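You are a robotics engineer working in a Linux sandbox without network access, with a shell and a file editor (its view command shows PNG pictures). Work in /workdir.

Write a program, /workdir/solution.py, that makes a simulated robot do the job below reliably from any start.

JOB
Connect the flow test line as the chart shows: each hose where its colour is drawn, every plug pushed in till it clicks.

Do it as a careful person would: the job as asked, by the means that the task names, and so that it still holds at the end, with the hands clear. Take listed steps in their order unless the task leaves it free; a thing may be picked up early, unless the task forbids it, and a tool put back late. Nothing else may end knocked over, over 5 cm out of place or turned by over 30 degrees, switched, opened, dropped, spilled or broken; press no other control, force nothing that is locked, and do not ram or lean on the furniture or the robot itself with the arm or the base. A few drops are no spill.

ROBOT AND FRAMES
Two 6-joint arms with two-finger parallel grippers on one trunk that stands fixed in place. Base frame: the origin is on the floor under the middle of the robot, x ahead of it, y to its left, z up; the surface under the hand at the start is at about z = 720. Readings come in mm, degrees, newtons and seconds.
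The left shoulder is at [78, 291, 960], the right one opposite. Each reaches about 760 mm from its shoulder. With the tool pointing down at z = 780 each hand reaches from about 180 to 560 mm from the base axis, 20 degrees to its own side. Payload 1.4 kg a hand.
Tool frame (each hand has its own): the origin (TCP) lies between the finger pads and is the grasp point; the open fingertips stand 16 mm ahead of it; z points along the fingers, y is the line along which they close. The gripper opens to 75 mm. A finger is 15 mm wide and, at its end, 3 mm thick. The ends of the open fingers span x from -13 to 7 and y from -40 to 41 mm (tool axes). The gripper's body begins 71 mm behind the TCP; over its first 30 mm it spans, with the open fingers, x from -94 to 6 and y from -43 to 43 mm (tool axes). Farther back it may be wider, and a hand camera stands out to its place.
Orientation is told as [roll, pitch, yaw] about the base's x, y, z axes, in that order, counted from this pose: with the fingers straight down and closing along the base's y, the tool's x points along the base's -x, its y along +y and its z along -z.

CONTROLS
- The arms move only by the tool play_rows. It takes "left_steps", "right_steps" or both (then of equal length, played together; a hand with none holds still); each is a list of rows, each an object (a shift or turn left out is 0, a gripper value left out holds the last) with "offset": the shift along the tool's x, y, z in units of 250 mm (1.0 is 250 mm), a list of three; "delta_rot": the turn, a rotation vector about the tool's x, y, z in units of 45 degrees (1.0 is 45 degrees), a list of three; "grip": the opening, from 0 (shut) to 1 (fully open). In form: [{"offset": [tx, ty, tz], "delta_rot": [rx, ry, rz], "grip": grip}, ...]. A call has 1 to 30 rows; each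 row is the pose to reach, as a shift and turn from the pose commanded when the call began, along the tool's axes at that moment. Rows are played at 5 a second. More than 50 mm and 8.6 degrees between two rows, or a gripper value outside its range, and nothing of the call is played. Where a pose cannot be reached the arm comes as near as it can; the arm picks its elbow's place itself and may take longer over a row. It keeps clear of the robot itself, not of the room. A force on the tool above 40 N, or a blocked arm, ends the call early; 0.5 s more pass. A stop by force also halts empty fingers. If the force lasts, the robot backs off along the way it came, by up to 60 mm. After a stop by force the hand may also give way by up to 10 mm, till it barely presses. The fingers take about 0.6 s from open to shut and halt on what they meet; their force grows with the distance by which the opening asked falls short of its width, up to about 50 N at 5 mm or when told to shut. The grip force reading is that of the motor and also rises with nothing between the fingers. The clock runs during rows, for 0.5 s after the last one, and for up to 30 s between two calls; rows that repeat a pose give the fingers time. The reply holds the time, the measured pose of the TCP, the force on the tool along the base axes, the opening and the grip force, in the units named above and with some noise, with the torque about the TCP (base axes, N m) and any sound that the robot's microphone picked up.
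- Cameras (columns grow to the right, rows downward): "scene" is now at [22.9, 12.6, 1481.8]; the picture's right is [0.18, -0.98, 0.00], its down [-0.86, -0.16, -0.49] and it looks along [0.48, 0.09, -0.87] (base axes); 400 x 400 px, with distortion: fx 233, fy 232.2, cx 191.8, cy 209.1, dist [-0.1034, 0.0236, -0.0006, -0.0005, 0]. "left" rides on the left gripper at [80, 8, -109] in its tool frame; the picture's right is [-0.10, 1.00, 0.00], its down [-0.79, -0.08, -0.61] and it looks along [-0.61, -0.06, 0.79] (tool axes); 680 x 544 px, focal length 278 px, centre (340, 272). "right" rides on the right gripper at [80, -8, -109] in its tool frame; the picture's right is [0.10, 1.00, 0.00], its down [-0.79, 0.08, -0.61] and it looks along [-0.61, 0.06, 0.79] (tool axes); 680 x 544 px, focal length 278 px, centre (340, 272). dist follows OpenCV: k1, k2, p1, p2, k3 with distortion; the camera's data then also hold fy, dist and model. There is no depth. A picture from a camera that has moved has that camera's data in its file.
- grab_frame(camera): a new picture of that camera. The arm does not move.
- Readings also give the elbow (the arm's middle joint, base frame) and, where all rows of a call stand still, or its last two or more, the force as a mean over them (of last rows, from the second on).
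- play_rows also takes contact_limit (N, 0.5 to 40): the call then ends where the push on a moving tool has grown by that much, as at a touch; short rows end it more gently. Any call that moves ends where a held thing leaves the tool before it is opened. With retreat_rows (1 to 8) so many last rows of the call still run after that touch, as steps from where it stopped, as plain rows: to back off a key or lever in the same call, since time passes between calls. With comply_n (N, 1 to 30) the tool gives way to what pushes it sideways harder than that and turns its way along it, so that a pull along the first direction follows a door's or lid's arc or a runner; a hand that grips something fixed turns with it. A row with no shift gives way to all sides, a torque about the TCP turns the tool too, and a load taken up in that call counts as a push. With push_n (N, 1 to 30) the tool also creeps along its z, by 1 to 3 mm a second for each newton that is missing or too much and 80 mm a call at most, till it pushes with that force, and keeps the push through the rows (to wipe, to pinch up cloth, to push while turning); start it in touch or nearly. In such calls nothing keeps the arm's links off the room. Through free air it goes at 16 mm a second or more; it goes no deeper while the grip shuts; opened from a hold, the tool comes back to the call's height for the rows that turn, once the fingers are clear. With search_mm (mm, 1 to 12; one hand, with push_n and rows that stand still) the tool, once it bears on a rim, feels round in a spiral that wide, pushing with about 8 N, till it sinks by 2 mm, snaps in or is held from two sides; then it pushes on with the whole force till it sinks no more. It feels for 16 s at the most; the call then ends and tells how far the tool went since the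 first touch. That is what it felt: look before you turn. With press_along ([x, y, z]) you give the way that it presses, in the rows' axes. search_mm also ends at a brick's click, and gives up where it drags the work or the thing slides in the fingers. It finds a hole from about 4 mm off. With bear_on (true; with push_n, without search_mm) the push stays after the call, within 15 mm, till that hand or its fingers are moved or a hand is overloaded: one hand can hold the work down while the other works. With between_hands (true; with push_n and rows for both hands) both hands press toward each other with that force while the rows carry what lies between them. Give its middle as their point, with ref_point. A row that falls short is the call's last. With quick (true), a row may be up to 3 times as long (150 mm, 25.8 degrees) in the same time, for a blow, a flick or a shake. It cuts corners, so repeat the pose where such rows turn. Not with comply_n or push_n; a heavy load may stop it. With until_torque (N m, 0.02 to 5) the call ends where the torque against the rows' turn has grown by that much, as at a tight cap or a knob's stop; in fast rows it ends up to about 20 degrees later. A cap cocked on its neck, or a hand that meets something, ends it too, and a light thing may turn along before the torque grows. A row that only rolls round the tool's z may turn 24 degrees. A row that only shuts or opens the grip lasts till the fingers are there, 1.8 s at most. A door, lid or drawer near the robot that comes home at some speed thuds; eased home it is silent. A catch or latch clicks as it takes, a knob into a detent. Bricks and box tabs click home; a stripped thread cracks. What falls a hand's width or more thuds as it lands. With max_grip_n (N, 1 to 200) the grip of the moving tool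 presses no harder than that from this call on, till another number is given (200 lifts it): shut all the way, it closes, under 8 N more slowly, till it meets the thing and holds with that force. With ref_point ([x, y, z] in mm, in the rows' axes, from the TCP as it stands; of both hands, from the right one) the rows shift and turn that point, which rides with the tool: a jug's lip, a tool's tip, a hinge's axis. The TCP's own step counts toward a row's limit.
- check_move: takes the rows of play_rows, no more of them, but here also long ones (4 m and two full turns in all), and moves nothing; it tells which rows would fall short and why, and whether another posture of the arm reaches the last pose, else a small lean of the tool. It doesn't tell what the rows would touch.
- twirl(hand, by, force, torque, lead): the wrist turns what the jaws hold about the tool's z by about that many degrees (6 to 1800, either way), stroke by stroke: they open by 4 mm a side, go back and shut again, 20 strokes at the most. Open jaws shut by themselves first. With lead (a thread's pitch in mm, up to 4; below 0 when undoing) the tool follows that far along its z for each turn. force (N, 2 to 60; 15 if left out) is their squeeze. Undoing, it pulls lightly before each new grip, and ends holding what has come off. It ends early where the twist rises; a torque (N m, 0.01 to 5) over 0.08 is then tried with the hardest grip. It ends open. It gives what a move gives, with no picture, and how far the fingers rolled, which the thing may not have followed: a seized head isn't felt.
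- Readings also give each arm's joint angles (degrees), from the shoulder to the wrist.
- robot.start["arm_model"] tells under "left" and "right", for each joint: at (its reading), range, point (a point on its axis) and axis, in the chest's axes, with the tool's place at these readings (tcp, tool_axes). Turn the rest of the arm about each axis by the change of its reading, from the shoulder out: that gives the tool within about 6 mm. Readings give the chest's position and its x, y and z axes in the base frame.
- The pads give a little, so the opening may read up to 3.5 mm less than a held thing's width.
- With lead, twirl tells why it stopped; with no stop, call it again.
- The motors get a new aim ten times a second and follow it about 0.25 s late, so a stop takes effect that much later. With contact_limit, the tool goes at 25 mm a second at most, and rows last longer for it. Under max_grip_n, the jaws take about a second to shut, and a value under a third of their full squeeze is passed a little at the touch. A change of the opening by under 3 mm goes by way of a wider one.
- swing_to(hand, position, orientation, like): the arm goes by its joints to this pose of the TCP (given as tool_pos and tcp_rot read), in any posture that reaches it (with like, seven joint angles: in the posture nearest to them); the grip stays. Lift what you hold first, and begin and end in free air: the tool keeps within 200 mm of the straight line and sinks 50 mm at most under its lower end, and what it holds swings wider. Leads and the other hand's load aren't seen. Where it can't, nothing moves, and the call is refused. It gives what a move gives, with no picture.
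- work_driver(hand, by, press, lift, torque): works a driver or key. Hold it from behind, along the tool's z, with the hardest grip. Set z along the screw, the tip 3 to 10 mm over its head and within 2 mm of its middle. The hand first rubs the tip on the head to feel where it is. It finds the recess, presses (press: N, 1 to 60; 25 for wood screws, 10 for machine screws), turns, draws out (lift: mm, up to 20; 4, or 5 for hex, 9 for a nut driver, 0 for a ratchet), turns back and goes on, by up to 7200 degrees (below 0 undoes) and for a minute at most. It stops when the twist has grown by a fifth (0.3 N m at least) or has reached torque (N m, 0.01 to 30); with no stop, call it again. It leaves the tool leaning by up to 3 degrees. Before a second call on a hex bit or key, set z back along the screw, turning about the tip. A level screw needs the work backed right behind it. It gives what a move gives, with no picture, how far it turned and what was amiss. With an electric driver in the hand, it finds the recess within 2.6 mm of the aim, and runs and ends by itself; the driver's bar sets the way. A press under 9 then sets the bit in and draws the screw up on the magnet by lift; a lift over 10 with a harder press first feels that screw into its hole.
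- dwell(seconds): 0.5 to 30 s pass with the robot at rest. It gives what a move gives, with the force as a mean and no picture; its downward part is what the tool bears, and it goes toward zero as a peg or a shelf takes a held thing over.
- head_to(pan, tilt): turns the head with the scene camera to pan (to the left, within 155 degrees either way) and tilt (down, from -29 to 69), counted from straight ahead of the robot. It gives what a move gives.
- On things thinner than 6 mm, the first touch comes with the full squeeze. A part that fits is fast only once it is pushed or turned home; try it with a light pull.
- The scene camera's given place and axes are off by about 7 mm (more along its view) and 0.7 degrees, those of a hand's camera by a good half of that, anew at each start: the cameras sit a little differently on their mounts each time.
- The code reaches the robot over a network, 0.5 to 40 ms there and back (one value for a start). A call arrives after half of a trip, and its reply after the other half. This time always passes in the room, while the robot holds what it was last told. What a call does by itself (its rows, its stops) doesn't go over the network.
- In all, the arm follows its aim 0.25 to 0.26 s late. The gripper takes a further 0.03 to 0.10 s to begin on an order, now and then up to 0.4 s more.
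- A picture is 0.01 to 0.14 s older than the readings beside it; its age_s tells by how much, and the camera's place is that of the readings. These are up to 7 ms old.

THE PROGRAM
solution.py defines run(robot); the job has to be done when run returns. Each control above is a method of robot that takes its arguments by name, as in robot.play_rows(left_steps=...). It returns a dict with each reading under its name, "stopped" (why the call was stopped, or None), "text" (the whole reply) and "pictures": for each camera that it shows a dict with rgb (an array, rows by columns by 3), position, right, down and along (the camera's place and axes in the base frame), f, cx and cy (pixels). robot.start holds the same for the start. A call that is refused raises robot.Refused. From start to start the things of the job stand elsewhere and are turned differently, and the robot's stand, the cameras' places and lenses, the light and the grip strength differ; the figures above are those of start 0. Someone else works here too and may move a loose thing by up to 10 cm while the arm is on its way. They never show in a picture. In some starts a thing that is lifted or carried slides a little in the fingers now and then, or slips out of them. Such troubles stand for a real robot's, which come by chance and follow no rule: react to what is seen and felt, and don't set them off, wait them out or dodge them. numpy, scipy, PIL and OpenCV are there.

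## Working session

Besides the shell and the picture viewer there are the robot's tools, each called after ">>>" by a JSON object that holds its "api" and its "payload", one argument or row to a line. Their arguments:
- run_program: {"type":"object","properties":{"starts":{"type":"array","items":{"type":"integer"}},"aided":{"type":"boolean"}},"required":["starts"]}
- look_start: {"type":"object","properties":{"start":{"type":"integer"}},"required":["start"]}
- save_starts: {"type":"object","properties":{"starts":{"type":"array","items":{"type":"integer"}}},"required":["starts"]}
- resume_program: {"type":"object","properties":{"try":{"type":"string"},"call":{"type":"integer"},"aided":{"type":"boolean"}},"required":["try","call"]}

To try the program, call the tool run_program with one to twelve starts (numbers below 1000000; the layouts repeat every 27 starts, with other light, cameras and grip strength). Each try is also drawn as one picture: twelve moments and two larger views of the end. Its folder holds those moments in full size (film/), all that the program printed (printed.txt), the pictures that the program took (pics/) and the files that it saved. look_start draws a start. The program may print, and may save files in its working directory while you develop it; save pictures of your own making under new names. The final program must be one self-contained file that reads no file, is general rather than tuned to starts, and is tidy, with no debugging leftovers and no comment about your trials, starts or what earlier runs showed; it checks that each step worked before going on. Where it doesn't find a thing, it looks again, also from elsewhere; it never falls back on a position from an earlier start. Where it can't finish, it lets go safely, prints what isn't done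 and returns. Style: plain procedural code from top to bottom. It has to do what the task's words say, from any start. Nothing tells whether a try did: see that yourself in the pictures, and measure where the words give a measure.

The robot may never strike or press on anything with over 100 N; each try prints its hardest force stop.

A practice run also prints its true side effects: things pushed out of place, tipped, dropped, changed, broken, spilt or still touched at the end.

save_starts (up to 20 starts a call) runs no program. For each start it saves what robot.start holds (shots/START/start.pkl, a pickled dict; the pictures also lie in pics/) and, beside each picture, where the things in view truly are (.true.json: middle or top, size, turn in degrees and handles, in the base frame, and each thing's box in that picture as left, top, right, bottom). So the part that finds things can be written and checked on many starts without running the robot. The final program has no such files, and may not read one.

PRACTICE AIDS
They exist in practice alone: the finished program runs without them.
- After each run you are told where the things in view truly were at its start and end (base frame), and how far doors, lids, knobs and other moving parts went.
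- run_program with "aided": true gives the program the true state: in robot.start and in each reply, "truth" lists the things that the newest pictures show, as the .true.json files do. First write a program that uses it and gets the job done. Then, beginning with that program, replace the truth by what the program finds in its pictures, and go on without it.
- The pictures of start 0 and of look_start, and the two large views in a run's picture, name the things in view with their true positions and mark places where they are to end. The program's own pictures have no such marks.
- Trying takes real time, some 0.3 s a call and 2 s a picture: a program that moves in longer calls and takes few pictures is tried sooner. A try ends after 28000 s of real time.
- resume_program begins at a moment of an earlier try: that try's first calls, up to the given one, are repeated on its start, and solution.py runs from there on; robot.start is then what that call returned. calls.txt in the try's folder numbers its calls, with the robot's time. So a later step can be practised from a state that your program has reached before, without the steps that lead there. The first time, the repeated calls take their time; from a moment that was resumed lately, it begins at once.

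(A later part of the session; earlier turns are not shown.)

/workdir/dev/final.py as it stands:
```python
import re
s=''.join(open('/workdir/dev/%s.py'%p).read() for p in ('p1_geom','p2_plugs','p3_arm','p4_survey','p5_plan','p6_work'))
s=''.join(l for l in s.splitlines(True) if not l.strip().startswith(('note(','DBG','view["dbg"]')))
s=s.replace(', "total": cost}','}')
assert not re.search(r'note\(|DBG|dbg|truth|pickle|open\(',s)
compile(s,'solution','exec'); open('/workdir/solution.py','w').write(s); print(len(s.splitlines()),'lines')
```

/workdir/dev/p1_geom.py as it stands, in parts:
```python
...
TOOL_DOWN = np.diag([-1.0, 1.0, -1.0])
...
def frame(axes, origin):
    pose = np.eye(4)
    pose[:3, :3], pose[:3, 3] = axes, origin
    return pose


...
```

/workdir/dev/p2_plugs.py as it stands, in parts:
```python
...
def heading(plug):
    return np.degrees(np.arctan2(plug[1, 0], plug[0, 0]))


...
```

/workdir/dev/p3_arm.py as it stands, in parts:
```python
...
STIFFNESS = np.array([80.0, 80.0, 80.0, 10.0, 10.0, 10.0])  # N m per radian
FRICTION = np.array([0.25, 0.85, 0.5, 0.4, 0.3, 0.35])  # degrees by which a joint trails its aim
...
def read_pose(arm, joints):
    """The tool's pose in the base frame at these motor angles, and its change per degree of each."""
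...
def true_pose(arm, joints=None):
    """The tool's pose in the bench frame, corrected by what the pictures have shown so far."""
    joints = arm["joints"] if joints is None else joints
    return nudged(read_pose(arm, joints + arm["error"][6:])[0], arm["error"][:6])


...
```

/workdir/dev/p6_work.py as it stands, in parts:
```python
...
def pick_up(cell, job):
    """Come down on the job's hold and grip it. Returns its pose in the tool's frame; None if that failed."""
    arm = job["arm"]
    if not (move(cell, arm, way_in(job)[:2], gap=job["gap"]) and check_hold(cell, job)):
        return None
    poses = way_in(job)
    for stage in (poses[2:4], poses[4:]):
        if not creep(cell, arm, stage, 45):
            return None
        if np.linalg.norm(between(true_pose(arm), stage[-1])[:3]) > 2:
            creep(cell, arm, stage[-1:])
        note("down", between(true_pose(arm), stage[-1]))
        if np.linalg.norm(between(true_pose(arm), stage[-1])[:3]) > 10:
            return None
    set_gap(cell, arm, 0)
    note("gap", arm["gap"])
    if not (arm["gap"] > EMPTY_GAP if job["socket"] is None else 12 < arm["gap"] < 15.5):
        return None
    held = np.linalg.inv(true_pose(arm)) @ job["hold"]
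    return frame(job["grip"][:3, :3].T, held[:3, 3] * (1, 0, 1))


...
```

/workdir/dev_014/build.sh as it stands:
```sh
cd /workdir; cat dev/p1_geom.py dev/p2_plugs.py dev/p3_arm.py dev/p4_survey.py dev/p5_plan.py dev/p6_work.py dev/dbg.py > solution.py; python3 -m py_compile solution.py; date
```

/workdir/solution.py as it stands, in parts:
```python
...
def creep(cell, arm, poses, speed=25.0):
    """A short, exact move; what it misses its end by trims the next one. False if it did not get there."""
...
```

```bash
cd /workdir && cat dev/p5_plan.py
```

```text
# ---------------------------------------------------------------- choosing what to do next

# The hand's corners and balls round its camera and wrist (tool frame); the beam that bears the arms (base frame).
HAND_POINTS = np.array([(x, y * side, z) for x, y, z in (
    (-3.5, 15, 15.5), (-24, 20, -7), (-44, 30, -28), (-74, 36, -48), (-94, 50, -58), (-94, 50, -100),
    (9, 50, -58), (9, 50, -100), (97, 22, -103), (97, 22, -133), (-85, 40, -190)) for side in (1, -1)])
HAND_BALLS = np.array([(80, 0, -120, 41), (-44, 0, -165, 58), (-44, 0, -235, 58)])
ROBOT_BEAM = ((-200, -500, 805), (160, 500, 890))

# Leans for plugging in, with their costs: a steep hand comes near the instruments' tops, a flat one near the table.
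PLUGGING_LEANS = ((46, 0.0), (50, 0.8), (42, 1.2))


def has_room(tool, at_socket):
    """Whether a hand in this pose stays off the instruments, the table and the next benches' things."""
    x, y, z = carry(tool, HAND_POINTS).T
    if np.any((x > -3) & (z < 112)) and not at_socket:
        return False
    return not (np.any((np.abs(y) > 262) & (z < TABLE_Z + 48)) or np.any(z[4:] < TABLE_Z + 6))


def is_clear(arm, joints, at_socket):
    """Whether the hand has room at these joints, keeps off the robot and the other hand, and can move on."""
    if not has_room(true_pose(arm, joints), at_socket):
        return False
    balls = carry(read_pose(arm, joints)[0], HAND_BALLS[:, :3])
    off_beam = np.linalg.norm(balls - np.clip(balls, *ROBOT_BEAM), axis=1) > HAND_BALLS[:, 3]
    in_range = np.all((joints > arm["limits"][0] + 4) & (joints < arm["limits"][1] - 4)) and joints[2] > 25
    return off_beam.all() and in_range and np.all(balls[:, 1] * SIDE[arm["hand"]] > -230)


def depth_in_fingers(tool, gap, points):
    """How far each point lies inside the outline of the two fingers and the space between them."""
    x, y, z = carry(np.linalg.inv(tool), np.reshape(points, (-1, 3))).T
    front = np.interp(z, (-58, -28, -7, 15.5), (-94, -44, -24, -3.5))
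    thickness = np.interp(z, (-58, -28, -7, 15.5), (30, 18, 8, 3))
    return np.min([16 - z, 8 - x, x - front, gap / 2 + thickness - np.abs(y)], axis=0)


def meets_seated(cell, tool, gap):
    """Whether the fingers would meet a seated plug or the start of its hose."""
    points = [(x, SOCKET_Y[socket], 0) for socket in cell["seated"] for x in (-8, -20, -32, -42)]
    return np.any(depth_in_fingers(tool, gap, points) > -6)


def bending_cost(things, hold, tool, gap):
    """The cost of the hoses over a hold that the fingers must bend aside; they are stiffest near the sockets."""
    over = things[things[:, 2] > hold[2, 3] + 9, :3]
    stiffness = np.interp(over[:, 0], (-140, -100, -70, -45), (0.03, 0.08, 0.25, 0.5))
    return np.max(np.sort((depth_in_fingers(tool, gap, over) + HOSE_RADIUS) * stiffness)[:-3], initial=0)


def grip_pose(lean, middle, yaw, low):
    """The tool's pose in a plug's frame, with the fingers' ends about x = middle and low under the axis."""
    tool = tool_pose((middle, 0, -low) - turn([0, 0, yaw])[:, 0] * 5, lean, yaw)
    return shifted(tool, -tool[:3, :3] @ (FINGER[0, 0], 0, FINGER[0, 1]))


def things_about(things, colour, hold):
    """The places (in the frame of a hold on a plug or hose) and radii of the other things near it."""
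    x, y, z = carry(np.linalg.inv(plug_pose(hold[:3, 3], heading(hold))), things[:, :3]).T
    along, *across = carry(np.linalg.inv(hold), things[:, :3]).T
    own = (things[:, 4] == COLOURS.index(colour)) & (np.hypot(*across) < np.clip(0.4 * np.abs(along), 4, 25))
    return np.column_stack([x, y, z, things[:, 3]])[~own & (np.hypot(x, y) < 130)]


def finger_room(about, middle, low):
    """For fingers at x = middle: the cost of what they may pinch, their opening and their shift aside."""
    _, y, z, radius = about[(np.abs(about[:, 0] - middle) < 8 + about[:, 3] / 2) & (about[:, 2] < 13)].T
    cost, faces = 0.0, []
    for side in (1, -1):
        near = (y * side > 4) & (z + radius > -low - 3)
        faces.append(np.clip(np.min(y[near] * side - radius[near] - 5, initial=99), 9.5, 14))
        weights = np.clip((z + radius + low) / 2, 0.5, 5)
        cost += np.max(weights[near] * np.clip((15 - y[near] * side) / 4, 0, 1), initial=0) + (14 - faces[-1]) / 9
    return cost, faces[0] + faces[1], (faces[0] - faces[1]) / 2


def ways_past(about, hold):
    """The shifts from a hold to where it can be come at and lifted past overhanging hoses, with their costs."""
    ways = []
    for dx in (20, 0, -20, -40):
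        for dy in (0, 18, -18, 36, -36):
            x, y, z = (about[:, :3] - (dx, dy, 0)).T
            over_plug = (z > 5) & (x > -18) & (x < 29) & (np.abs(y) < np.where(x < 8, 20, 12))
            over_hose = (z > 1) & (x > -70) & (x <= -18) & (np.abs(y) < 8)
            cost = min(over_plug.sum(), 4) + 4 * np.any(about[over_plug, 3] > HOSE_RADIUS)
            cost += 0.15 * min(over_hose.sum(), 4) + np.hypot(dx, dy) / 30
            ways.append((cost, turn([0, 0, heading(hold)]) @ (dx, dy, 0)))
    return sorted(ways, key=lambda way: way[0])[:4]


def way_in(job):
    """The poses down to the grasp: high, hovering, just over the hold beside it and above it, and at it."""
    grasp = job["hold"] @ shifted(job["grip"], [0, job["aside"], 0])
    entry = shifted(grasp, job["entry"])
    hover = shifted(entry, [0, 0, 38])
    return [raised(hover, job["height"] + 25), hover, shifted(entry, [0, 0, 16]), shifted(grasp, [0, 0, 16]), grasp]


def way_out(job, tool, held):
    """The poses that take a held plug out from under other hoses, up and over to its spot; a hose is just drawn."""
    slid = shifted(tool, job["entry"] + (0, 0, 4))
    end = job["spot"] @ np.linalg.inv(held)
    if job["task"] == "draw":
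        return [shifted(tool, [0, 0, 4]), end]
    above = shifted(end, [-20 if job["task"] == "connect" else 0, 0, 0])
    return [slid, raised(slid, job["height"]), raised(above, job["height"]), end]


def can_go(job, poses):
    path = joint_path(job["arm"], poses, 200)
    return path is not None and all(is_clear(job["arm"], joints, job["task"] == "press") for joints in path)


def can_finish(job):
    """Whether the arm can go on from the grasp to the end of the job."""
    if job["task"] == "press":
        return True
    poses = way_in(job)
    poses += way_out(job, poses[-1], np.linalg.inv(job["grip"]))
    last = shifted(seated_pose(job["socket"]), [8, 0, 0]) @ job["grip"] if job["task"] == "connect" else poses[-1]
    joints = solve_joints(job["arm"], last, job["arm"]["joints"])
    return joints is not None and is_clear(job["arm"], joints, job["task"] == "connect") and can_go(job, poses)


def sockets_of(cell, colour):
    return [socket for socket, drawn in enumerate(cell["chart"]) if drawn == colour]


def turn_costs(cell, ends):
    """For each hose, how badly taking it next buries the loose plugs; a hose that is begun comes first."""
    def burial(colour, plug):
        places, (x, y) = SOCKET_Y[sockets_of(cell, colour)], plug[:2, 3]
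        covered = abs(y - places.mean()) < np.interp(x, (-160, -60), (40, np.ptp(places) / 2 + 25))
        return covered * np.interp(x, (-190, -170, -90, -50), (0, 1, 1.5, 4))

    colours, costs = sorted({end["colour"] for end in ends}), {}
    for order in itertools.permutations(colours) if colours else ():
        total = sum(burial(colour, end["plug"]) for end in ends for colour in order[:order.index(end["colour"])])
        costs[order[0]] = min(total, costs.get(order[0], total))
    return {colour: -8 if cell["seated"] & set(sockets_of(cell, colour)) else cost - min(costs.values())
            for colour, cost in costs.items()}


def socket_cost(ends, end, socket):
    """How awkward it is, for the plug at the hose's other end too, to take this one to the socket."""
    (x, y), goal = end["plug"][:2, 3], SOCKET_Y[socket]
    cost = abs(y - goal) / 300
    for other in [other for other in ends if other["colour"] == end["colour"] and other is not end]:
        other_x, other_y = other["plug"][:2, 3]
        cost += max(np.hypot(other_x, other_y - goal) - 230, 0) / 60 + np.clip(other_x - x, -30, 30) / 60
        cost += 0.7 * ((other_y - y) * (other_y - goal) < 0) + 0.7 * (abs(other_y - goal) < 25)
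    return cost


def spot_costs(cell, things, end, places, yaws):
    """How hard it would be to take up this end's plug at each of these places (x, y) and yaws."""
    foreign = things[:, 4] != COLOURS.index(end["colour"])
    apart = np.linalg.norm(things[:, :3] - end["plug"][:3, 3], axis=1)
    others = things[foreign | (things[:, 3] > HOSE_RADIUS) & (apart > 20) | (things[:, 2] > -22) & (apart > 50)]
    ways = np.column_stack([np.cos(np.radians(yaws)), np.sin(np.radians(yaws))])
    room = np.min([cKDTree(others[:, :2]).query(places + ways * x)[0] for x in (-20, -5, 15)], axis=0)
    way = np.linalg.norm(places - end["plug"][:2, 3], axis=1)
    nearest = max(350 + cell["arms"][0]["error"][0], -150)
    costs = np.maximum(30 - room, 0) / 10 + way / 120 + np.maximum(25 - way, 0) / 20
    costs += np.abs(places - np.clip(places, (nearest, -180), (-85, 180))).sum(1) / 15 + np.abs(yaws) / 50
    for socket in cell["seated"] & set(sockets_of(cell, end["colour"])):
        costs += np.maximum(np.abs(places[:, 1] - SOCKET_Y[socket]) - 130, 0) / 20
    return costs


def spots_to_lay(cell, things, end):
    """Poses to lay a plug down in, with their costs."""
    places = np.mgrid[-155:-60:15, -180:181:15].reshape(2, -1).T
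    spots = []
    for yaw in (0, 25, -25, 55, -55, 80, -80):
        costs = spot_costs(cell, things, end, places, np.full(len(places), yaw))
        spots += [(costs[k], plug_pose([*places[k], LYING_Z + 2], yaw)) for k in np.argsort(costs)[:7:3]]
    return spots


def spots_to_draw(cell, things, end, index):
    """Poses to draw this point of the hose to, so that the plug trails to a better place, with their costs."""
    hold, plug = end["hose"][index], end["plug"][:2, 3]
    goals = hold[:2, 3] + np.mgrid[-90:91:15, -90:91:15].reshape(2, -1).T
    chord, lengths = plug - hold[:2, 3], np.linalg.norm(plug - goals, axis=1) + 1e-6
    yaws = np.degrees(np.arctan2(*(plug - goals).T[::-1]))
    turns = (yaws - np.degrees(np.arctan2(*chord[::-1])) + 180) % 360 - 180
    costs = spot_costs(cell, things, end, goals + (plug - goals) * np.linalg.norm(chord) / lengths[:, None], yaws)
    costs += 99 * (lengths < np.linalg.norm(chord) + 25) + np.abs(turns) / 60
    for socket in cell["seated"] & set(sockets_of(cell, end["colour"])):
        costs += 99 * (np.linalg.norm(goals - (-35, SOCKET_Y[socket]), axis=1) > 250 - 10 * index)
    standing = cKDTree(things[(things[:, 4] != COLOURS.index(end["colour"])) | (things[:, 3] > HOSE_RADIUS), :2])
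    for share in np.linspace(0.2, 1, 5):
        costs += 0.8 * (standing.query(goals * share + hold[:2, 3] * (1 - share))[0] < 12) * (1.4 - share)
    return [(costs[k], plug_pose([*goals[k], hold[2, 3] + 4], heading(hold) + turns[k]))
            for k in np.argsort(costs)[:7:3] if costs[k] < 99]


def jobs_for(cell, ends, things, end):
    """What can be done with a loose end, each way with its cost.

    The tasks: connect its plug; press it home, where it sticks in its socket; lay it down somewhere better;
    or draw it there by its hose."""
    plug, options = end["plug"], []
    for socket in set(sockets_of(cell, end["colour"])) - cell["seated"] if end["seen"] else ():
        task = "press" if np.linalg.norm(plug[:3, 3] - seated_pose(socket)[:3, 3]) < 10 else "connect"
        spots = [(socket_cost(ends, end, socket) - 9 * (task == "press"), shifted(seated_pose(socket), [-26, 0, 25]))]
        options += [(task, socket, plug, spots, (lean, -2, 0, 5), cost) for lean, cost in PLUGGING_LEANS]
    if end["seen"]:
        spots = spots_to_lay(cell, things, end)
        options += [("lay", None, plug, spots, (lean, middle, yaw, 2.5), 4.5 + abs(lean - 15) / 40 + abs(middle) / 15)
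                    for lean in (15, 35, -10) for middle in (0, 7, -7, -18) for yaw in (0, 180)]
    for index, hold in list(enumerate(end["hose"]))[1:12]:
        spots, low = spots_to_draw(cell, things, end, index), min(hold[2, 3] - TABLE_Z, 6)
        options += [("draw", None, hold, spots, (lean, 0, yaw, low), 4.5 + abs(lean - 15) / 40 + abs(index - 4) / 8)
                    for lean in (15, 30, 0, -15) for yaw in (0, 180)]
    tried = [job for job in cell["tried"] if job["colour"] == end["colour"]
             and np.linalg.norm(job["plug"][:3, 3] - plug[:3, 3]) < 20]
    jobs, last = [], None
    for task, socket, hold, spots, grip, cost in options:
        if hold is not last:
            last, about = hold, things_about(things, end["colour"], hold)
            ways = ways_past(about, hold)
        crowding, gap, aside = finger_room(about, grip[1], grip[3])
        job = {"task": task, "socket": socket, "colour": end["colour"], "plug": plug, "hold": hold,
               "grip": grip_pose(*grip), "gap": gap, "aside": aside}
        grasp = hold @ job["grip"]
        cost += crowding + bending_cost(things, hold, grasp, gap)
        cost += abs(heading(hold @ plug_pose([0, 0, 0], grip[2]))) / 120
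        for other in [other for other in tried if other["task"] == task]:
            cost += 2.4 if np.linalg.norm(between(other["hold"] @ other["grip"], grasp)) < 12 else 1.2
        if has_room(grasp, task == "press") and not meets_seated(cell, grasp, gap):
            for way_cost, entry in [(0, np.zeros(3))] if task == "press" else ways:
                jobs += [{**job, "arm": arm, "entry": entry, "spots": spots, "cost": cost + way_cost}
                         for arm in cell["arms"]]
    return jobs


def choose_job(cell, ends, things):
    """The cheapest job that an arm can do now; None if there is none."""
    heights = np.sort(things[np.abs(things[:, 1]) < 230, 2])
    height = np.clip(np.max(heights[:-10], initial=0) + 32, 35, 100)
    turns, choices = turn_costs(cell, ends), []
    for job in [job for end in ends for job in jobs_for(cell, ends, things, end)]:
        job["height"] = height
        for cost, spot in job["spots"]:
            own_side = SIDE[job["arm"]["hand"]] * ((job["hold"][1, 3] + 2 * spot[1, 3]) / 3 - job["arm"]["error"][1])
            choices.append((turns[job["colour"]] + job["cost"] + cost - own_side / 600, job, spot))
    for cost, job, spot in sorted(choices, key=lambda choice: choice[0]):
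        if "in reach" not in job:
            job["in reach"] = not meets_seated(cell, way_in(job)[2], job["gap"]) and can_go(job, way_in(job))
        if job["in reach"] and can_finish({**job, "spot": spot}):
            return {**job, "spot": spot, "total": cost}
    return None
```

```bash
cd /workdir && cat dev/p1_geom.py | head -90; grep -n 'FINGER\b' dev/p*.py; for r in 013 014 015 017 018 020; do grep -H -B1 'passed its limit' runs/${r}_*/notes.txt | cut -c1-170; done
```

```text
"""Connect the flow test line: read the chart, then push each hose's two plugs home in their sockets.

The work is done in the bench frame: its origin lies in the middle of the row of sockets, x points into
the instruments, y to the left and z up (mm). The arms' readings are too coarse for the sockets, so a hand
camera finds its own place in that frame from the instruments' fronts in each picture.
"""
import itertools

import cv2
import numpy as np
from scipy import ndimage
from scipy.spatial import cKDTree
from scipy.spatial.transform import Rotation

# The instruments: sockets from left to right, the fronts' (left, right, top) edges, the table top, the chart.
SOCKET_Y = np.array([177.5, 117.0, 73.0, 22.0, -22.0, -73.0, -117.0, -182.5])
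FRONTS = [(211, 143, 85), (138, 52, 75), (43, -43, 60), (-52, -138, 80), (-147, -217, 70)]
TABLE_Z = -40.0
CHART_X = 150.0
DBG = {}
FRONT_AREA = (250.0, 110.0, 500.0, 180.0)  # left, top, width and height of the square-on picture of the fronts
FRONT_SCALE = 2.0  # its pixels per mm

HANDS = ("left", "right")
SIDE = {"left": 1, "right": -1}
TOOL_DOWN = np.diag([-1.0, 1.0, -1.0])


# ---------------------------------------------------------------- geometry

def frame(axes, origin):
    pose = np.eye(4)
    pose[:3, :3], pose[:3, 3] = axes, origin
    return pose


def turn(vector):
    return Rotation.from_rotvec(vector, degrees=True).as_matrix()


def turn_vector(axes):
    return Rotation.from_matrix(axes).as_rotvec(degrees=True)


def carry(pose, points):
    return np.asarray(points, float) @ pose[:3, :3].T + pose[:3, 3]


def nudged(pose, change):
    """The pose shifted by change[:3] and turned about its own origin by change[3:]."""
    return frame(turn(change[3:]) @ pose[:3, :3], pose[:3, 3] + change[:3])


def shifted(pose, shift):
    return frame(pose[:3, :3], pose[:3, 3] + shift)


def raised(pose, height):
    """The pose lifted to this height, if it lies lower."""
    return shifted(pose, [0, 0, max(height - pose[2, 3], 0)])


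def tool_pose(origin, lean, yaw=0.0, roll=0.0):
    """A tool pose with the fingers leaning forward from straight down."""
    return frame(turn([0, 0, yaw]) @ turn([roll, 0, 0]) @ turn([0, -lean, 0]) @ TOOL_DOWN, origin)


def project(view, points, camera=None):
    camera = view["camera"] if camera is None else camera
    local = (np.asarray(points, float) - camera[:3, 3]) @ camera[:3, :3]
    return local[..., :2] / np.maximum(local[..., 2:], 1.0) * view["f"] + view["centre"]


def sample(image, pixels, outside=0):
    pixels = np.clip(pixels, -9, 9999).astype(np.float32)
    return cv2.remap(image, pixels[..., 0], pixels[..., 1], cv2.INTER_LINEAR, borderValue=outside)


def robust_fit(misses, change, doubt, spread):
    """The change, of about the size doubt, that makes the misses least; those beyond spread count little."""
    for _ in range(12):
        miss = misses(change)
        rates = np.array([(misses(change + step) - miss) / 1e-3 for step in 1e-3 * np.eye(len(change))])
        weighted = rates / (spread ** 2 + miss ** 2)
        step = np.linalg.solve(weighted @ rates.T + np.diag(1 / doubt ** 2), weighted @ miss + change / doubt ** 2)
        change = change - step
        if np.abs(step).max() < 0.02:
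            break
    return change

dev/p2_plugs.py:17:FINGER = np.array([(6.5, 15.5, 3), (-3.5, 15.5, 3), (7, -4, 8), (-24, -7, 8), (9, -61, 30), (-44, -28, 18)])
dev/p2_plugs.py:40:        for part in (FINGER[:4], FINGER[2:]):
dev/p4_survey.py:45:    tips = np.array([(FINGER[0, 0], y, FINGER[0, 1]) for y in (39, -39)])
dev/p5_plan.py:58:    return shifted(tool, -tool[:3, :3] @ (FINGER[0, 0], 0, FINGER[0, 1]))
runs/017_start45/notes.txt-   94   push 32 [10.1 -0.3  0.7]
runs/017_start45/notes.txt:   97 !! play_rows stopped in row 13 (right hand): the force on the tool passed its limit at 40 N (the readings are from after the stop); the c
--
runs/017_start45/notes.txt-  278   push 25 [ 6.4 -0.5  0.9]
runs/017_start45/notes.txt:  280 !! play_rows stopped in row 8 (right hand): the force on the tool passed its limit at 40 N (the readings are from after the stop); the co
runs/020_start63/notes.txt-   94 down [ 0.9 -0.6  0.8 -0.4 -0.1  0.1]
runs/020_start63/notes.txt:   95 !! play_rows stopped in row 2 (left hand): the force on the tool passed its limit at 40 N (the readings are from after the stop); the com
--
runs/020_start78/notes.txt-  269 down [-0.4  0.1 -0.4  0.2  0.1 -0.3]
runs/020_start78/notes.txt:  270 !! play_rows stopped in row 2 (left hand): the force on the tool passed its limit at 40 N (the readings are from after the stop); the com
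```

```bash
cd /workdir && cat > dev/downs.py <<'E'
import sys,glob,re,numpy as np
for r in sys.argv[1:]:
    D={'L':[],'R':[]};H={'L':[],'R':[]};T={'L':[],'R':[]}
    for f in glob.glob('runs/%s_*/notes.txt'%r):
        k=0
        for l in open(f):
            if ' JOB ' in l: hand=l.split()[2]; task=l.split()[3]; k=0; first=True
            v=lambda: np.array(re.search(r'\[(.*?)\]',l).group(1).split(),float)
            if ' down ' in l:
                k+=1
                if k==2 and task=='connect': D[hand].append(v()[:3])
            if ' held [' in l and first: H[hand].append(v()[:3])
            if 'vs truth' in l and first: T[hand].append(v()[:3]); first=False
    for h in 'LR':
        with np.printoptions(precision=1,suppress=True):
            print(r,h,len(D[h]),'down z pct',np.percentile(np.array(D[h])[:,2],(5,25,50,75,95)),'held',np.median(H[h],0),'truth',np.median(T[h],0),np.percentile(np.abs(T[h]),90,axis=0))
E
python3 dev/downs.py 015 017 018 020; grep -n -i 'stop' runs/020_start63/calls.txt | head -5; sed -n 66,76p runs/020_start63/calls.txt | cut -c1-300; ls runs/020_start63 runs/020_start63/film | head -40
```

```text
015 L 39 down z pct [-1.8 -0.5  0.1  0.9  1.2] held [ 0.2 -0.1  0.5] truth [0.2 0.8 0.2] [1.7 1.2 0.9]
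015 R 25 down z pct [-1.8 -1.   0.   0.8  1.1] held [0.1 0.2 0.3] truth [-0.2  0.9  0.4] [2.2 1.2 0.9]
017 L 23 down z pct [-1.2 -0.3  0.1  0.6  1.3] held [ 0.1 -0.1  0.6] truth [ 0.8  0.7 -0.1] [2.8 1.3 0.6]
017 R 12 down z pct [-1.2 -0.1  0.   0.3  1.2] held [-0.3  1.9  0.2] truth [-0.   0.8  0.4] [3.1 1.  1.1]
018 L 51 down z pct [-1.6 -0.6  0.2  0.8  1.1] held [ 0.1 -0.2  0.8] truth [-0.5  0.9  0.5] [3.5 1.2 0.9]
018 R 20 down z pct [-1.  -0.6 -0.   0.5  1.1] held [-0.1  0.2  0.3] truth [-0.8  0.7  0.5] [2.3 1.1 1. ]
020 L 43 down z pct [-1.8 -0.6 -0.1  0.6  1.2] held [ 0.1 -0.2  0.9] truth [-0.1  0.5  0.5] [2.5 1.1 1.1]
020 R 28 down z pct [-8.  -0.7  0.2  0.8  1. ] held [0.  0.2 0.5] truth [-0.5  0.7  0.5] [6.6 1.3 1.2]
66 83.5 s grab_frame
67 88.8 s play_rows
68 91.3 s play_rows
69 91.3 s grab_frame
70 92.8 s play_rows
71 93.6 s play_rows
72 94.8 s play_rows
73 95.5 s swing_to
74 96.4 s play_rows
75 97.5 s play_rows
76 100.4 s play_rows
runs/020_start63:
calls.txt
film
film.png
log.pkl
notes.txt
pics
printed.txt
solution.py

runs/020_start63/film:
00_0s.png
01_23s.png
02_52s.png
03_81s.png
04_112s.png
05_141s.png
06_180s.png
07_229s.png
08_286s.png
09_375s.png
10_469s.png
11_579s.png
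```

```bash
cd /workdir && cat dev/lib.py | head -30; cat > dev/fric.py <<'E'
import sys,glob,pickle,numpy as np
exec(''.join(open('/workdir/dev/%s.py'%p).read() for p in ('p1_geom','p2_plugs','p3_arm','p4_survey','p5_plan','p6_work')))
np.set_printoptions(precision=1,suppress=True,linewidth=200)
out=[]
for f in sorted(glob.glob('runs/020_*/log.pkl')):
    LOG,MOVES,STATES,HELD=pickle.load(open(f,'rb'))
    cell=pickle.loads(STATES[1])[1]; arms={a['hand']:a for a in cell['arms']}
    for i,m in enumerate(MOVES):
        if m[1]!='pick_up' or m[0]!='creep': continue
        a=arms[m[2]]; q=m[4][-1]; P,R=read_pose(a,q); J=np.vstack([np.degrees(R[:3])/1000,R[3:]])
        w=np.linalg.solve(J.T,STIFFNESS*np.radians(m[6]*FRICTION))
        out.append((np.linalg.norm(w[:3]),f[5:20],i,m[2],len(m[4]),true_pose(a,q)[:3,3],round(heading(P@frame(TOOL_DOWN,[0,0,0]))),q,q-m[3]))
out.sort(key=lambda o:-o[0])
for o in out[:8]: print(round(o[0],1),*o[1:])
print(np.percentile([o[0] for o in out],(50,90)))
for o in out:
    if ('63' in o[1] and np.hypot(o[5][0]+80,o[5][1]-53)<15) or ('78' in o[1] and np.hypot(o[5][0]+108,o[5][1]+175)<15): print('*',round(o[0],1),*o[1:])
E
python3 dev/fric.py
```

```text
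import pickle,sys,time,glob,os
for p in ('p1_geom','p2_plugs','p3_arm','p4_survey','p5_plan','p6_work'):
    if os.path.exists('/workdir/dev/%s.py'%p): exec(compile(open('/workdir/dev/%s.py'%p).read(),p,'exec'))
np.set_printoptions(precision=1,suppress=True,linewidth=170)
RGB={'red':(255,0,0),'yellow':(200,160,0),'green':(0,150,0),'blue':(0,80,255)}
def mk(l):
    v=dict(l[1]); v['rgb']=img(l).astype(np.float32); v['grey']=v['rgb'].mean(2); v['hidden']=finger_mask(v,l[2],l[3]); add_colours(v,l[4]); add_evidence(v); return v
def topview(H,P):
    im=np.full((330,600,3),255,np.uint8); px=lambda p:(int(300-p[1]),int(10-p[0]))
    for c in H:
        for p in H[c]:
            k=np.clip((p[2]+37)/60,0,1); cv2.circle(im,px(p),1+int(k*4),tuple(int(a*(1-k*.8)) for a in RGB[c]),-1)
    for c in P:
        for T in P[c]: cv2.polylines(im,[np.array([px(p) for p in carry(T,[(-13,-7,0),(13,-7,0),(23,0,0),(13,7,0),(-13,7,0)])])],True,(255,0,255),1)
    return im
def grid(ims,cols,out='pics/m.png',s=1):
    h=max(i.shape[0] for i in ims); w=max(i.shape[1] for i in ims); W=np.zeros((h*((len(ims)-1)//cols+1),w*cols,3),np.uint8)
    for k,i in enumerate(ims): W[h*(k//cols):h*(k//cols)+i.shape[0],w*(k%cols):w*(k%cols)+i.shape[1]]=i
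    cv2.imwrite('/workdir/'+out,cv2.resize(W[...,::-1],None,fx=s,fy=s,interpolation=cv2.INTER_AREA if s<1 else cv2.INTER_CUBIC))

def img(l): return l[1]['rgb'] if l[1]['rgb'].ndim==3 else cv2.imdecode(l[1]['rgb'],1)
def note(*a): print(*a)
10.5 020_start123456 36 right 4 [-59.  169.   -4.5] 24 [ 51.5  61.6  70.8   7.2 106.8  20.5] [ 0.   3.2 -0.9 -2.7  0.3  0.2]
10.5 020_start123456 39 right 1 [-59.  169.1 -20.5] 24 [ 51.5  63.7  70.6   5.3 106.8  20.5] [ 0.3 -0.1  0.4  0.2 -0.1  0.1]
10.5 020_start123456 38 right 2 [-59.  169.1 -20.5] 24 [ 51.5  63.7  70.6   5.3 106.8  20.5] [-0.   2.1 -0.2 -1.8 -0.1  0.2]
10.4 020_start123456 37 right 1 [-59.  169.   -4.5] 24 [ 51.5  61.6  70.8   7.2 106.8  20.5] [-0.2  0.  -0.5  0.  -0.1 -0.1]
10.4 020_start45/log 175 right 6 [-97.8 -38.1  -6. ] -56 [ 47.7  54.8  74.5  53.7 103.1 103.6] [ 2.2  6.8 -7.9  1.6 -0.3  2.3]
10.4 020_start45/log 176 right 2 [-97.8 -38.1  -6. ] -56 [ 47.7  54.8  74.5  53.7 103.1 103.6] [ 0.4 -0.4  0.3 -1.4  0.   0.1]
9.9 020_start45/log 178 right 2 [-97.8 -38.1 -22. ] -56 [ 47.7  56.6  75.   51.4 103.1 103.6] [ 0.   0.8 -0.3 -0.7 -0.4 -0. ]
9.3 020_start78/log 55 right 4 [-130.1   78.7   -2. ] 16 [ 63.9  54.4  80.   17.7 115.9  41.4] [-0.2  3.7 -1.8 -1.3 -0.3 -0. ]
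[6.3 8. ]
* 7.9 020_start63/log 39 left 2 [-83.9  56.3 -22.7] -36 [ 23.4  32.8 146.6 -44.1  78.1  -9.2] [-0.1  4.6 -0.3 -4.6 -0.2  0.2]
* 7.7 020_start63/log 38 left 1 [-83.9  56.3  -6.7] -36 [ 23.4  28.2 146.9 -39.7  78.1  -9.2] [-0.1 -0.1 -0.1 -0.4 -0.4 -0.2]
* 7.4 020_start78/log 117 left 1 [-110.1 -174.9   -4.7] -55 [ 55.2  41.5 114.4 -24.4  88.4   0.1] [ 0.  -0.2  0.  -0.2  0.1  0. ]
* 7.3 020_start78/log 127 left 2 [-110.8 -173.9  -19.9] -56 [ 55.1  44.1 114.1 -26.2  88.1  -0.3] [-0.   2.7  0.  -2.9  0.1  0.2]
* 7.3 020_start78/log 126 left 1 [-110.8 -173.9   -3.9] -56 [ 55.1  41.2 114.2 -23.5  88.1  -0.3] [-0.   0.  -0.3 -0.2  0.   0.1]
* 7.3 020_start78/log 118 left 2 [-110.1 -174.9  -20.6] -55 [ 55.2  44.3 114.3 -27.2  88.4   0.1] [-0.   2.9 -0.2 -2.5 -0.2 -0.2]
* 6.3 020_start63/log 46 left 4 [-84.   56.   -6.8] -36 [ 23.4  28.3 146.9 -39.9  78.   -9.2] [-0.2  6.6 -0.  -7.6 -1.3 -0.6]
* 6.3 020_start63/log 37 left 4 [-83.9  56.3  -6.7] -36 [ 23.4  28.2 146.9 -39.7  78.1  -9.2] [-0.2  6.2  0.4 -7.2 -1.6 -1.1]
* 6.3 020_start63/log 48 left 3 [-84.1  56.  -22.7] -36 [ 23.4  32.9 146.6 -44.2  78.   -9.2] [ 0.1  4.5  0.4 -4.1 -0.   0. ]
* 5.7 020_start63/log 47 left 2 [-84.   55.9  -6.8] -36 [ 23.4  28.3 146.9 -39.9  78.   -9.2] [-0.  -0.2 -0.6 -0.   0.   0.1]
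* 4.1 020_start78/log 116 left 4 [-110.1 -174.9   -4.7] -55 [ 55.2  41.5 114.4 -24.4  88.5   0.1] [ 0.3  3.5  2.  -8.   0.8  0.5]
* 4.0 020_start78/log 125 left 4 [-110.8 -173.9   -3.9] -56 [ 55.1  41.2 114.2 -23.5  88.1  -0.3] [ 0.1  3.8  1.2 -6.9  0.  -0. ]
```

```bash
cd /workdir && python3 - <<'E'
p='dev/p6_work.py'; s=open(p).read()
s=s.replace("""    for stage in (poses[2:4], poses[4:]):
        if not creep(cell, arm, stage, 45):""","""    for stage, speed in ((poses[2:4], 45), (poses[4:], 22)):
        if not creep(cell, arm, stage, speed):""")
open(p,'w').write(s)
E
python3 dev/final.py && awk 'length>120' solution.py; grep -n -i -E 'truth|pickle|debug|note\(|start [0-9]|trial' solution.py; python3 -m pyflakes solution.py 2>&1 | head; cp solution.py dev/final_021.py
```

```text
1368 lines
python3.13: No module named pyflakes
```

>>> {"api": "run_program", "payload": {
  "starts": [5400,5401,5402,5403,5404,5405,5406,5407]
}}

```text
start 5400: the program ran to its end; ended at 420 s after 321 calls; force stops 0; side effects: none; picture: runs/021_start5400/film.png
truly, at the start (base frame, mm): red hose middle [320.0, 65.0, 727.0]; red hose plug middle [397.0, 124.0, 727.0], turned 136.0 degrees; red hose plug middle [413.0, 84.0, 729.0], turned 91.0 degrees; yellow hose middle [335.0, -124.0, 724.0]; yellow hose plug middle [419.0, -62.0, 727.0], turned -69.0 degrees; yellow hose plug middle [439.0, -115.0, 727.0], turned -69.0 degrees; blue hose middle [317.0, 229.0, 724.0]; blue hose plug middle [417.0, 268.0, 727.0], turned -80.0 degrees; blue hose plug middle [415.0, 220.0, 727.0], turned -78.0 degrees; green hose middle [324.0, -3.0, 724.0]; green hose plug middle [422.0, 33.0, 727.0], turned -85.0 degrees; green hose plug middle [427.0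, -22.0, 727.0], turned -85.0 degrees; valve knob middle [345.0, 365.0, 730.0], turned -90.0 degrees; rotameter head middle [435.0, 390.0, 737.0], turned -90.0 degrees; guard sleeve middle [545.0, 380.0, 785.0], turned -90.0 degrees; poppet middle [525.0, -285.0, 731.0], turned -90.0 degrees
truly, at the end (base frame, mm): red hose middle [419.0, 180.0, 752.0]; red hose plug middle [502.0, 254.0, 760.0], turned 91.0 degrees; red hose plug middle [502.0, 99.0, 760.0], turned 88.0 degrees; yellow hose middle [422.0, 123.0, 743.0]; yellow hose plug middle [501.0, 56.0, 759.0], turned -93.0 degrees; yellow hose plug middle [500.0, 193.0, 760.0], turned -86.0 degrees; blue hose middle [432.0, 60.0, 750.0]; blue hose plug middle [501.0, 148.0, 760.0], turned -86.0 degrees; blue hose plug middle [502.0, 4.0, 760.0], turned -92.0 degrees; green hose middle [410.0, -76.0, 746.0]; green hose plug middle [502.0, -105.0, 760.0], turned -91.0 degrees; green hose plug middle [502.0, -41.0, 760.0], turned -89.0 degrees; valve knob middle [345.0, 365.0, 730.0], turned -90.0 degrees; rotameter head middle [435.0, 390.0, 737.0], turned -90.0 degrees; seal hood middle [345.0, 520.0, 730.0], turned -90.0 degrees; guard sleeve middle [545.0, 380.0, 785.0], turned -90.0 degrees

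start 5401: the program ran to its end; ended at 411 s after 326 calls; force stops 0; side effects: none; picture: runs/021_start5401/film.png
truly, at the start (base frame, mm): red hose middle [287.0, 70.0, 725.0]; red hose plug middle [372.0, 100.0, 727.0], turned -69.0 degrees; red hose plug middle [391.0, 48.0, 727.0], turned -69.0 degrees; yellow hose middle [206.0, -56.0, 725.0]; yellow hose plug middle [309.0, -32.0, 727.0], turned -92.0 degrees; yellow hose plug middle [305.0, -91.0, 728.0], turned -95.0 degrees; blue hose middle [197.0, 107.0, 725.0]; blue hose plug middle [299.0, 135.0, 727.0], turned -90.0 degrees; blue hose plug middle [297.0, 77.0, 728.0], turned -93.0 degrees; green hose middle [295.0, -77.0, 724.0]; green hose plug middle [388.0, -31.0, 727.0], turned -79.0 degrees; green hose plug middle [399.0, -86.0, 727.0], turned -79.0 degrees; valve knob middle [295.0, 315.0, 730.0], turned -90.0 degrees; rotameter head middle [385.0, 340.0, 737.0], turned -90.0 degrees; guard sleeve middle [495.0, 330.0, 785.0], turned -90.0 degrees; seal hood middle [295.0, 470.0, 730.0], turned -90.0 degrees
truly, at the end (base frame, mm): red hose middle [362.0, 141.0, 740.0]; red hose plug middle [452.0, 204.0, 759.0], turned -89.0 degrees; red hose plug middle [452.0, 49.0, 760.0], turned -91.0 degrees; yellow hose middle [370.0, 73.0, 754.0]; yellow hose plug middle [452.0, 5.0, 760.0], turned -91.0 degrees; yellow hose plug middle [451.0, 143.0, 761.0], turned -87.0 degrees; blue hose middle [373.0, 26.0, 749.0]; blue hose plug middle [451.0, -45.0, 759.0], turned -93.0 degrees; blue hose plug middle [451.0, 99.0, 760.0], turned -87.0 degrees; green hose middle [360.0, -127.0, 746.0]; green hose plug middle [452.0, -155.0, 760.0], turned -91.0 degrees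; green hose plug middle [451.0, -91.0, 760.0], turned -87.0 degrees; seal hood middle [295.0, 470.0, 730.0], turned -90.0 degrees; rotameter head middle [385.0, 340.0, 737.0], turned -90.0 degrees; valve knob middle [295.0, 315.0, 730.0], turned -90.0 degrees; float rest middle [300.0, 545.0, 732.0], turned -90.0 degrees

start 5402: the program ran to its end; ended at 489 s after 382 calls; force stops 0; side effects: none; picture: runs/021_start5402/film.png
truly, at the start (base frame, mm): red hose middle [337.0, -18.0, 727.0]; red hose plug middle [438.0, -6.0, 728.0], turned 104.0 degrees; red hose plug middle [427.0, -31.0, 729.0], turned 71.0 degrees; yellow hose middle [312.0, -188.0, 724.0]; yellow hose plug middle [416.0, -176.0, 727.0], turned -99.0 degrees; yellow hose plug middle [407.0, -231.0, 727.0], turned -99.0 degrees; blue hose middle [337.0, 80.0, 724.0]; blue hose plug middle [427.0, 139.0, 727.0], turned -70.0 degrees; blue hose plug middle [438.0, 84.0, 727.0], turned -70.0 degrees; green hose middle [334.0, -78.0, 724.0]; green hose plug middle [436.0, -60.0, 727.0], turned -95.0 degrees; green hose plug middle [431.0, -116.0, 727.0], turned -95.0 degrees; valve knob middle [345.0, 265.0, 730.0], turned -90.0 degrees; rotameter head middle [435.0, 290.0, 737.0], turned -90.0 degrees; guard sleeve middle [545.0, 280.0, 785.0], turned -90.0 degrees; poppet middle [525.0, -385.0, 731.0], turned -90.0 degrees
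truly, at the end (base frame, mm): red hose middle [407.0, 74.0, 752.0]; red hose plug middle [501.0, -1.0, 759.0], turned 90.0 degrees; red hose plug middle [501.0, 154.0, 759.0], turned 94.0 degrees; yellow hose middle [405.0, 28.0, 752.0]; yellow hose plug middle [502.0, 94.0, 760.0], turned -89.0 degrees; yellow hose plug middle [501.0, -44.0, 760.0], turned -93.0 degrees; blue hose middle [424.0, -10.0, 747.0]; blue hose plug middle [501.0, -94.0, 759.0], turned -97.0 degrees; blue hose plug middle [501.0, 49.0, 759.0], turned -88.0 degrees; green hose middle [410.0, -176.0, 744.0]; green hose plug middle [502.0, -205.0, 760.0], turned -91.0 degrees; green hose plug middle [502.0, -140.0, 760.0], turned -89.0 degrees; seal hood middle [345.0, 420.0, 730.0], turned -90.0 degrees; float rest middle [350.0, 495.0, 732.0], turned -90.0 degrees; valve knob middle [345.0, 265.0, 730.0], turned -90.0 degrees; rotameter head middle [435.0, 290.0, 737.0], turned -90.0 degrees

start 5403: the program ran to its end; ended at 613 s after 473 calls; force stops 0; side effects: none; picture: runs/021_start5403/film.png
truly, at the start (base frame, mm): red hose middle [324.0, 39.0, 724.0]; red hose plug middle [425.0, 64.0, 727.0], turned -92.0 degrees; red hose plug middle [423.0, 8.0, 727.0], turned -92.0 degrees; yellow hose middle [276.0, -219.0, 724.0]; yellow hose plug middle [368.0, -169.0, 727.0], turned -77.0 degrees; yellow hose plug middle [380.0, -224.0, 727.0], turned -77.0 degrees; blue hose middle [274.0, 164.0, 724.0]; blue hose plug middle [378.0, 158.0, 727.0], turned -109.0 degrees; blue hose plug middle [360.0, 105.0, 727.0], turned -109.0 degrees; green hose middle [275.0, -59.0, 724.0]; green hose plug middle [374.0, -26.0, 727.0], turned -87.0 degrees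; green hose plug middle [378.0, -81.0, 727.0], turned -87.0 degrees; valve knob middle [295.0, 265.0, 730.0], turned -90.0 degrees; rotameter head middle [385.0, 290.0, 737.0], turned -90.0 degrees; guard sleeve middle [495.0, 280.0, 785.0], turned -90.0 degrees; poppet middle [475.0, -385.0, 731.0], turned -90.0 degrees
truly, at the end (base frame, mm): red hose middle [357.0, 71.0, 742.0]; red hose plug middle [449.0, 155.0, 758.0], turned -91.0 degrees; red hose plug middle [452.0, -1.0, 759.0], turned -91.0 degrees; yellow hose middle [372.0, 20.0, 744.0]; yellow hose plug middle [451.0, -44.0, 759.0], turned -93.0 degrees; yellow hose plug middle [451.0, 93.0, 760.0], turned -87.0 degrees; blue hose middle [364.0, -10.0, 757.0]; blue hose plug middle [451.0, -95.0, 760.0], turned -92.0 degrees; blue hose plug middle [452.0, 50.0, 760.0], turned -90.0 degrees; green hose middle [360.0, -176.0, 745.0]; green hose plug middle [452.0, -205.0, 760.0], turned -91.0 degrees; green hose plug middle [451.0, -141.0, 759.0], turned -89.0 degrees; seal hood middle [295.0, 420.0, 730.0], turned -90.0 degrees; float rest middle [300.0, 495.0, 732.0], turned -90.0 degrees; rotameter head middle [385.0, 290.0, 737.0], turned -90.0 degrees; rotameter foot middle [410.0, 496.0, 745.0], turned -90.0 degrees

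start 5404: the program ran to its end; ended at 476 s after 371 calls; force stops 0; side effects: none; picture: runs/021_start5404/film.png
truly, at the start (base frame, mm): red hose middle [289.0, 46.0, 724.0]; red hose plug middle [381.0, 94.0, 727.0], turned -78.0 degrees; red hose plug middle [393.0, 39.0, 727.0], turned -78.0 degrees; yellow hose middle [243.0, -137.0, 724.0]; yellow hose plug middle [345.0, -114.0, 727.0], turned -93.0 degrees; yellow hose plug middle [342.0, -170.0, 727.0], turned -92.0 degrees; blue hose middle [317.0, 180.0, 724.0]; blue hose plug middle [421.0, 196.0, 727.0], turned -97.0 degrees; blue hose plug middle [414.0, 140.0, 727.0], turned -97.0 degrees; green hose middle [272.0, -41.0, 724.0]; green hose plug middle [373.0, -12.0, 727.0], turned -90.0 degrees; green hose plug middle [373.0, -68.0, 727.0], turned -90.0 degrees; valve knob middle [295.0, 315.0, 730.0], turned -90.0 degrees; rotameter head middle [385.0, 340.0, 737.0], turned -90.0 degrees; guard sleeve middle [495.0, 330.0, 785.0], turned -90.0 degrees; seal hood middle [295.0, 470.0, 730.0], turned -90.0 degrees
truly, at the end (base frame, mm): red hose middle [357.0, 123.0, 744.0]; red hose plug middle [451.0, 203.0, 760.0], turned -85.0 degrees; red hose plug middle [451.0, 50.0, 759.0], turned -92.0 degrees; yellow hose middle [356.0, 75.0, 743.0]; yellow hose plug middle [452.0, 144.0, 759.0], turned -90.0 degrees; yellow hose plug middle [452.0, 5.0, 760.0], turned -90.0 degrees; blue hose middle [371.0, 27.0, 742.0]; blue hose plug middle [452.0, -46.0, 760.0], turned -92.0 degrees; blue hose plug middle [451.0, 98.0, 759.0], turned -85.0 degrees; green hose middle [360.0, -127.0, 741.0]; green hose plug middle [451.0, -155.0, 759.0], turned -91.0 degrees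; green hose plug middle [451.0, -91.0, 759.0], turned -89.0 degrees; seal hood middle [295.0, 470.0, 730.0], turned -90.0 degrees; rotameter head middle [385.0, 340.0, 737.0], turned -90.0 degrees; valve knob middle [295.0, 315.0, 730.0], turned -90.0 degrees; guard sleeve middle [495.0, 330.0, 785.0], turned -90.0 degrees

start 5405: the program ran to its end; ended at 414 s after 320 calls; force stops 0; side effects: none; picture: runs/021_start5405/film.png
truly, at the start (base frame, mm): red hose middle [334.0, 143.0, 724.0]; red hose plug middle [437.0, 163.0, 727.0], turned -95.0 degrees; red hose plug middle [432.0, 107.0, 727.0], turned -95.0 degrees; yellow hose middle [352.0, -42.0, 726.0]; yellow hose plug middle [456.0, -60.0, 727.0], turned -115.0 degrees; yellow hose plug middle [428.0, -115.0, 727.0], turned -117.0 degrees; blue hose middle [264.0, 169.0, 726.0]; blue hose plug middle [365.0, 192.0, 727.0], turned -92.0 degrees; blue hose plug middle [365.0, 150.0, 728.0], turned -86.0 degrees; green hose middle [313.0, 22.0, 725.0]; green hose plug middle [399.0, 57.0, 729.0], turned 123.0 degrees; green hose plug middle [410.0, 6.0, 728.0], turned 72.0 degrees; valve knob middle [345.0, 365.0, 730.0], turned -90.0 degrees; rotameter head middle [435.0, 390.0, 737.0], turned -90.0 degrees; guard sleeve middle [545.0, 380.0, 785.0], turned -90.0 degrees; seal hood middle [345.0, 520.0, 730.0], turned -90.0 degrees
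truly, at the end (base frame, mm): red hose middle [408.0, 176.0, 740.0]; red hose plug middle [501.0, 254.0, 759.0], turned -87.0 degrees; red hose plug middle [502.0, 99.0, 759.0], turned -91.0 degrees; yellow hose middle [423.0, 123.0, 744.0]; yellow hose plug middle [502.0, 55.0, 760.0], turned -92.0 degrees; yellow hose plug middle [502.0, 193.0, 760.0], turned -88.0 degrees; blue hose middle [422.0, 76.0, 751.0]; blue hose plug middle [502.0, 4.0, 760.0], turned -91.0 degrees; blue hose plug middle [502.0, 149.0, 760.0], turned -87.0 degrees; green hose middle [402.0, -75.0, 755.0]; green hose plug middle [502.0, -105.0, 761.0], turned 90.0 degrees; green hose plug middle [501.0, -39.0, 760.0], turned 87.0 degrees; valve knob middle [345.0, 365.0, 730.0], turned -90.0 degrees; rotameter head middle [435.0, 390.0, 737.0], turned -90.0 degrees; seal hood middle [345.0, 520.0, 730.0], turned -90.0 degrees; guard sleeve middle [545.0, 380.0, 785.0], turned -90.0 degrees

start 5406: the program ran to its end; ended at 590 s after 441 calls; force stops 0; side effects: none; picture: runs/021_start5406/film.png
truly, at the start (base frame, mm): red hose middle [319.0, 47.0, 724.0]; red hose plug middle [405.0, 107.0, 727.0], turned -71.0 degrees; red hose plug middle [423.0, 55.0, 727.0], turned -71.0 degrees; yellow hose middle [232.0, -92.0, 724.0]; yellow hose plug middle [323.0, -42.0, 728.0], turned -77.0 degrees; yellow hose plug middle [336.0, -97.0, 727.0], turned -77.0 degrees; blue hose middle [251.0, 236.0, 724.0]; blue hose plug middle [353.0, 211.0, 727.0], turned -119.0 degrees; blue hose plug middle [326.0, 162.0, 727.0], turned -119.0 degrees; green hose middle [301.0, -69.0, 726.0]; green hose plug middle [393.0, -36.0, 727.0], turned -80.0 degrees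; green hose plug middle [403.0, -91.0, 727.0], turned -79.0 degrees; valve knob middle [295.0, 315.0, 730.0], turned -90.0 degrees; rotameter head middle [385.0, 340.0, 737.0], turned -90.0 degrees; guard sleeve middle [495.0, 330.0, 785.0], turned -90.0 degrees; poppet middle [475.0, -335.0, 731.0], turned -90.0 degrees
truly, at the end (base frame, mm): red hose middle [358.0, 130.0, 743.0]; red hose plug middle [452.0, 205.0, 760.0], turned -90.0 degrees; red hose plug middle [452.0, 49.0, 760.0], turned -91.0 degrees; yellow hose middle [370.0, 68.0, 749.0]; yellow hose plug middle [452.0, 5.0, 760.0], turned -91.0 degrees; yellow hose plug middle [451.0, 142.0, 760.0], turned -84.0 degrees; blue hose middle [372.0, 35.0, 745.0]; blue hose plug middle [451.0, -45.0, 759.0], turned -93.0 degrees; blue hose plug middle [452.0, 99.0, 760.0], turned -89.0 degrees; green hose middle [363.0, -114.0, 743.0]; green hose plug middle [451.0, -155.0, 759.0], turned -89.0 degrees; green hose plug middle [450.0, -91.0, 759.0], turned -88.0 degrees; rotameter head middle [385.0, 340.0, 737.0], turned -90.0 degrees; seal hood middle [295.0, 470.0, 730.0], turned -90.0 degrees; valve knob middle [295.0, 315.0, 730.0], turned -90.0 degrees; guard sleeve middle [495.0, 330.0, 785.0], turned -90.0 degrees

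start 5407: the program ran to its end; ended at 382 s after 295 calls; force stops 0; side effects: none; picture: runs/021_start5407/film.png
truly, at the start (base frame, mm): red hose middle [355.0, 10.0, 724.0]; red hose plug middle [448.0, 64.0, 727.0], turned -74.0 degrees; red hose plug middle [456.0, 8.0, 727.0], turned -73.0 degrees; yellow hose middle [370.0, -204.0, 724.0]; yellow hose plug middle [470.0, -174.0, 727.0], turned -89.0 degrees; yellow hose plug middle [472.0, -230.0, 727.0], turned -89.0 degrees; blue hose middle [275.0, 120.0, 724.0]; blue hose plug middle [377.0, 141.0, 727.0], turned -94.0 degrees; blue hose plug middle [373.0, 86.0, 727.0], turned -94.0 degrees; green hose middle [305.0, -67.0, 724.0]; green hose plug middle [403.0, -67.0, 727.0], turned -104.0 degrees; green hose plug middle [406.0, -86.0, 727.0], turned -88.0 degrees; valve knob middle [345.0, 265.0, 730.0], turned -90.0 degrees; rotameter head middle [435.0, 290.0, 737.0], turned -90.0 degrees; guard sleeve middle [545.0, 280.0, 785.0], turned -90.0 degrees; poppet middle [525.0, -385.0, 731.0], turned -90.0 degrees
truly, at the end (base frame, mm): red hose middle [407.0, 73.0, 745.0]; red hose plug middle [501.0, 154.0, 759.0], turned -88.0 degrees; red hose plug middle [502.0, -1.0, 759.0], turned -91.0 degrees; yellow hose middle [423.0, 22.0, 744.0]; yellow hose plug middle [501.0, -45.0, 759.0], turned -92.0 degrees; yellow hose plug middle [502.0, 93.0, 760.0], turned -89.0 degrees; blue hose middle [414.0, -9.0, 758.0]; blue hose plug middle [501.0, -95.0, 760.0], turned -93.0 degrees; blue hose plug middle [502.0, 50.0, 760.0], turned -90.0 degrees; green hose middle [410.0, -175.0, 747.0]; green hose plug middle [501.0, -205.0, 761.0], turned -91.0 degrees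; green hose plug middle [502.0, -140.0, 760.0], turned -89.0 degrees; seal hood middle [345.0, 420.0, 730.0], turned -90.0 degrees; float rest middle [350.0, 495.0, 732.0], turned -90.0 degrees; valve knob middle [345.0, 265.0, 730.0], turned -90.0 degrees; rotameter head middle [435.0, 290.0, 737.0], turned -90.0 degrees
```

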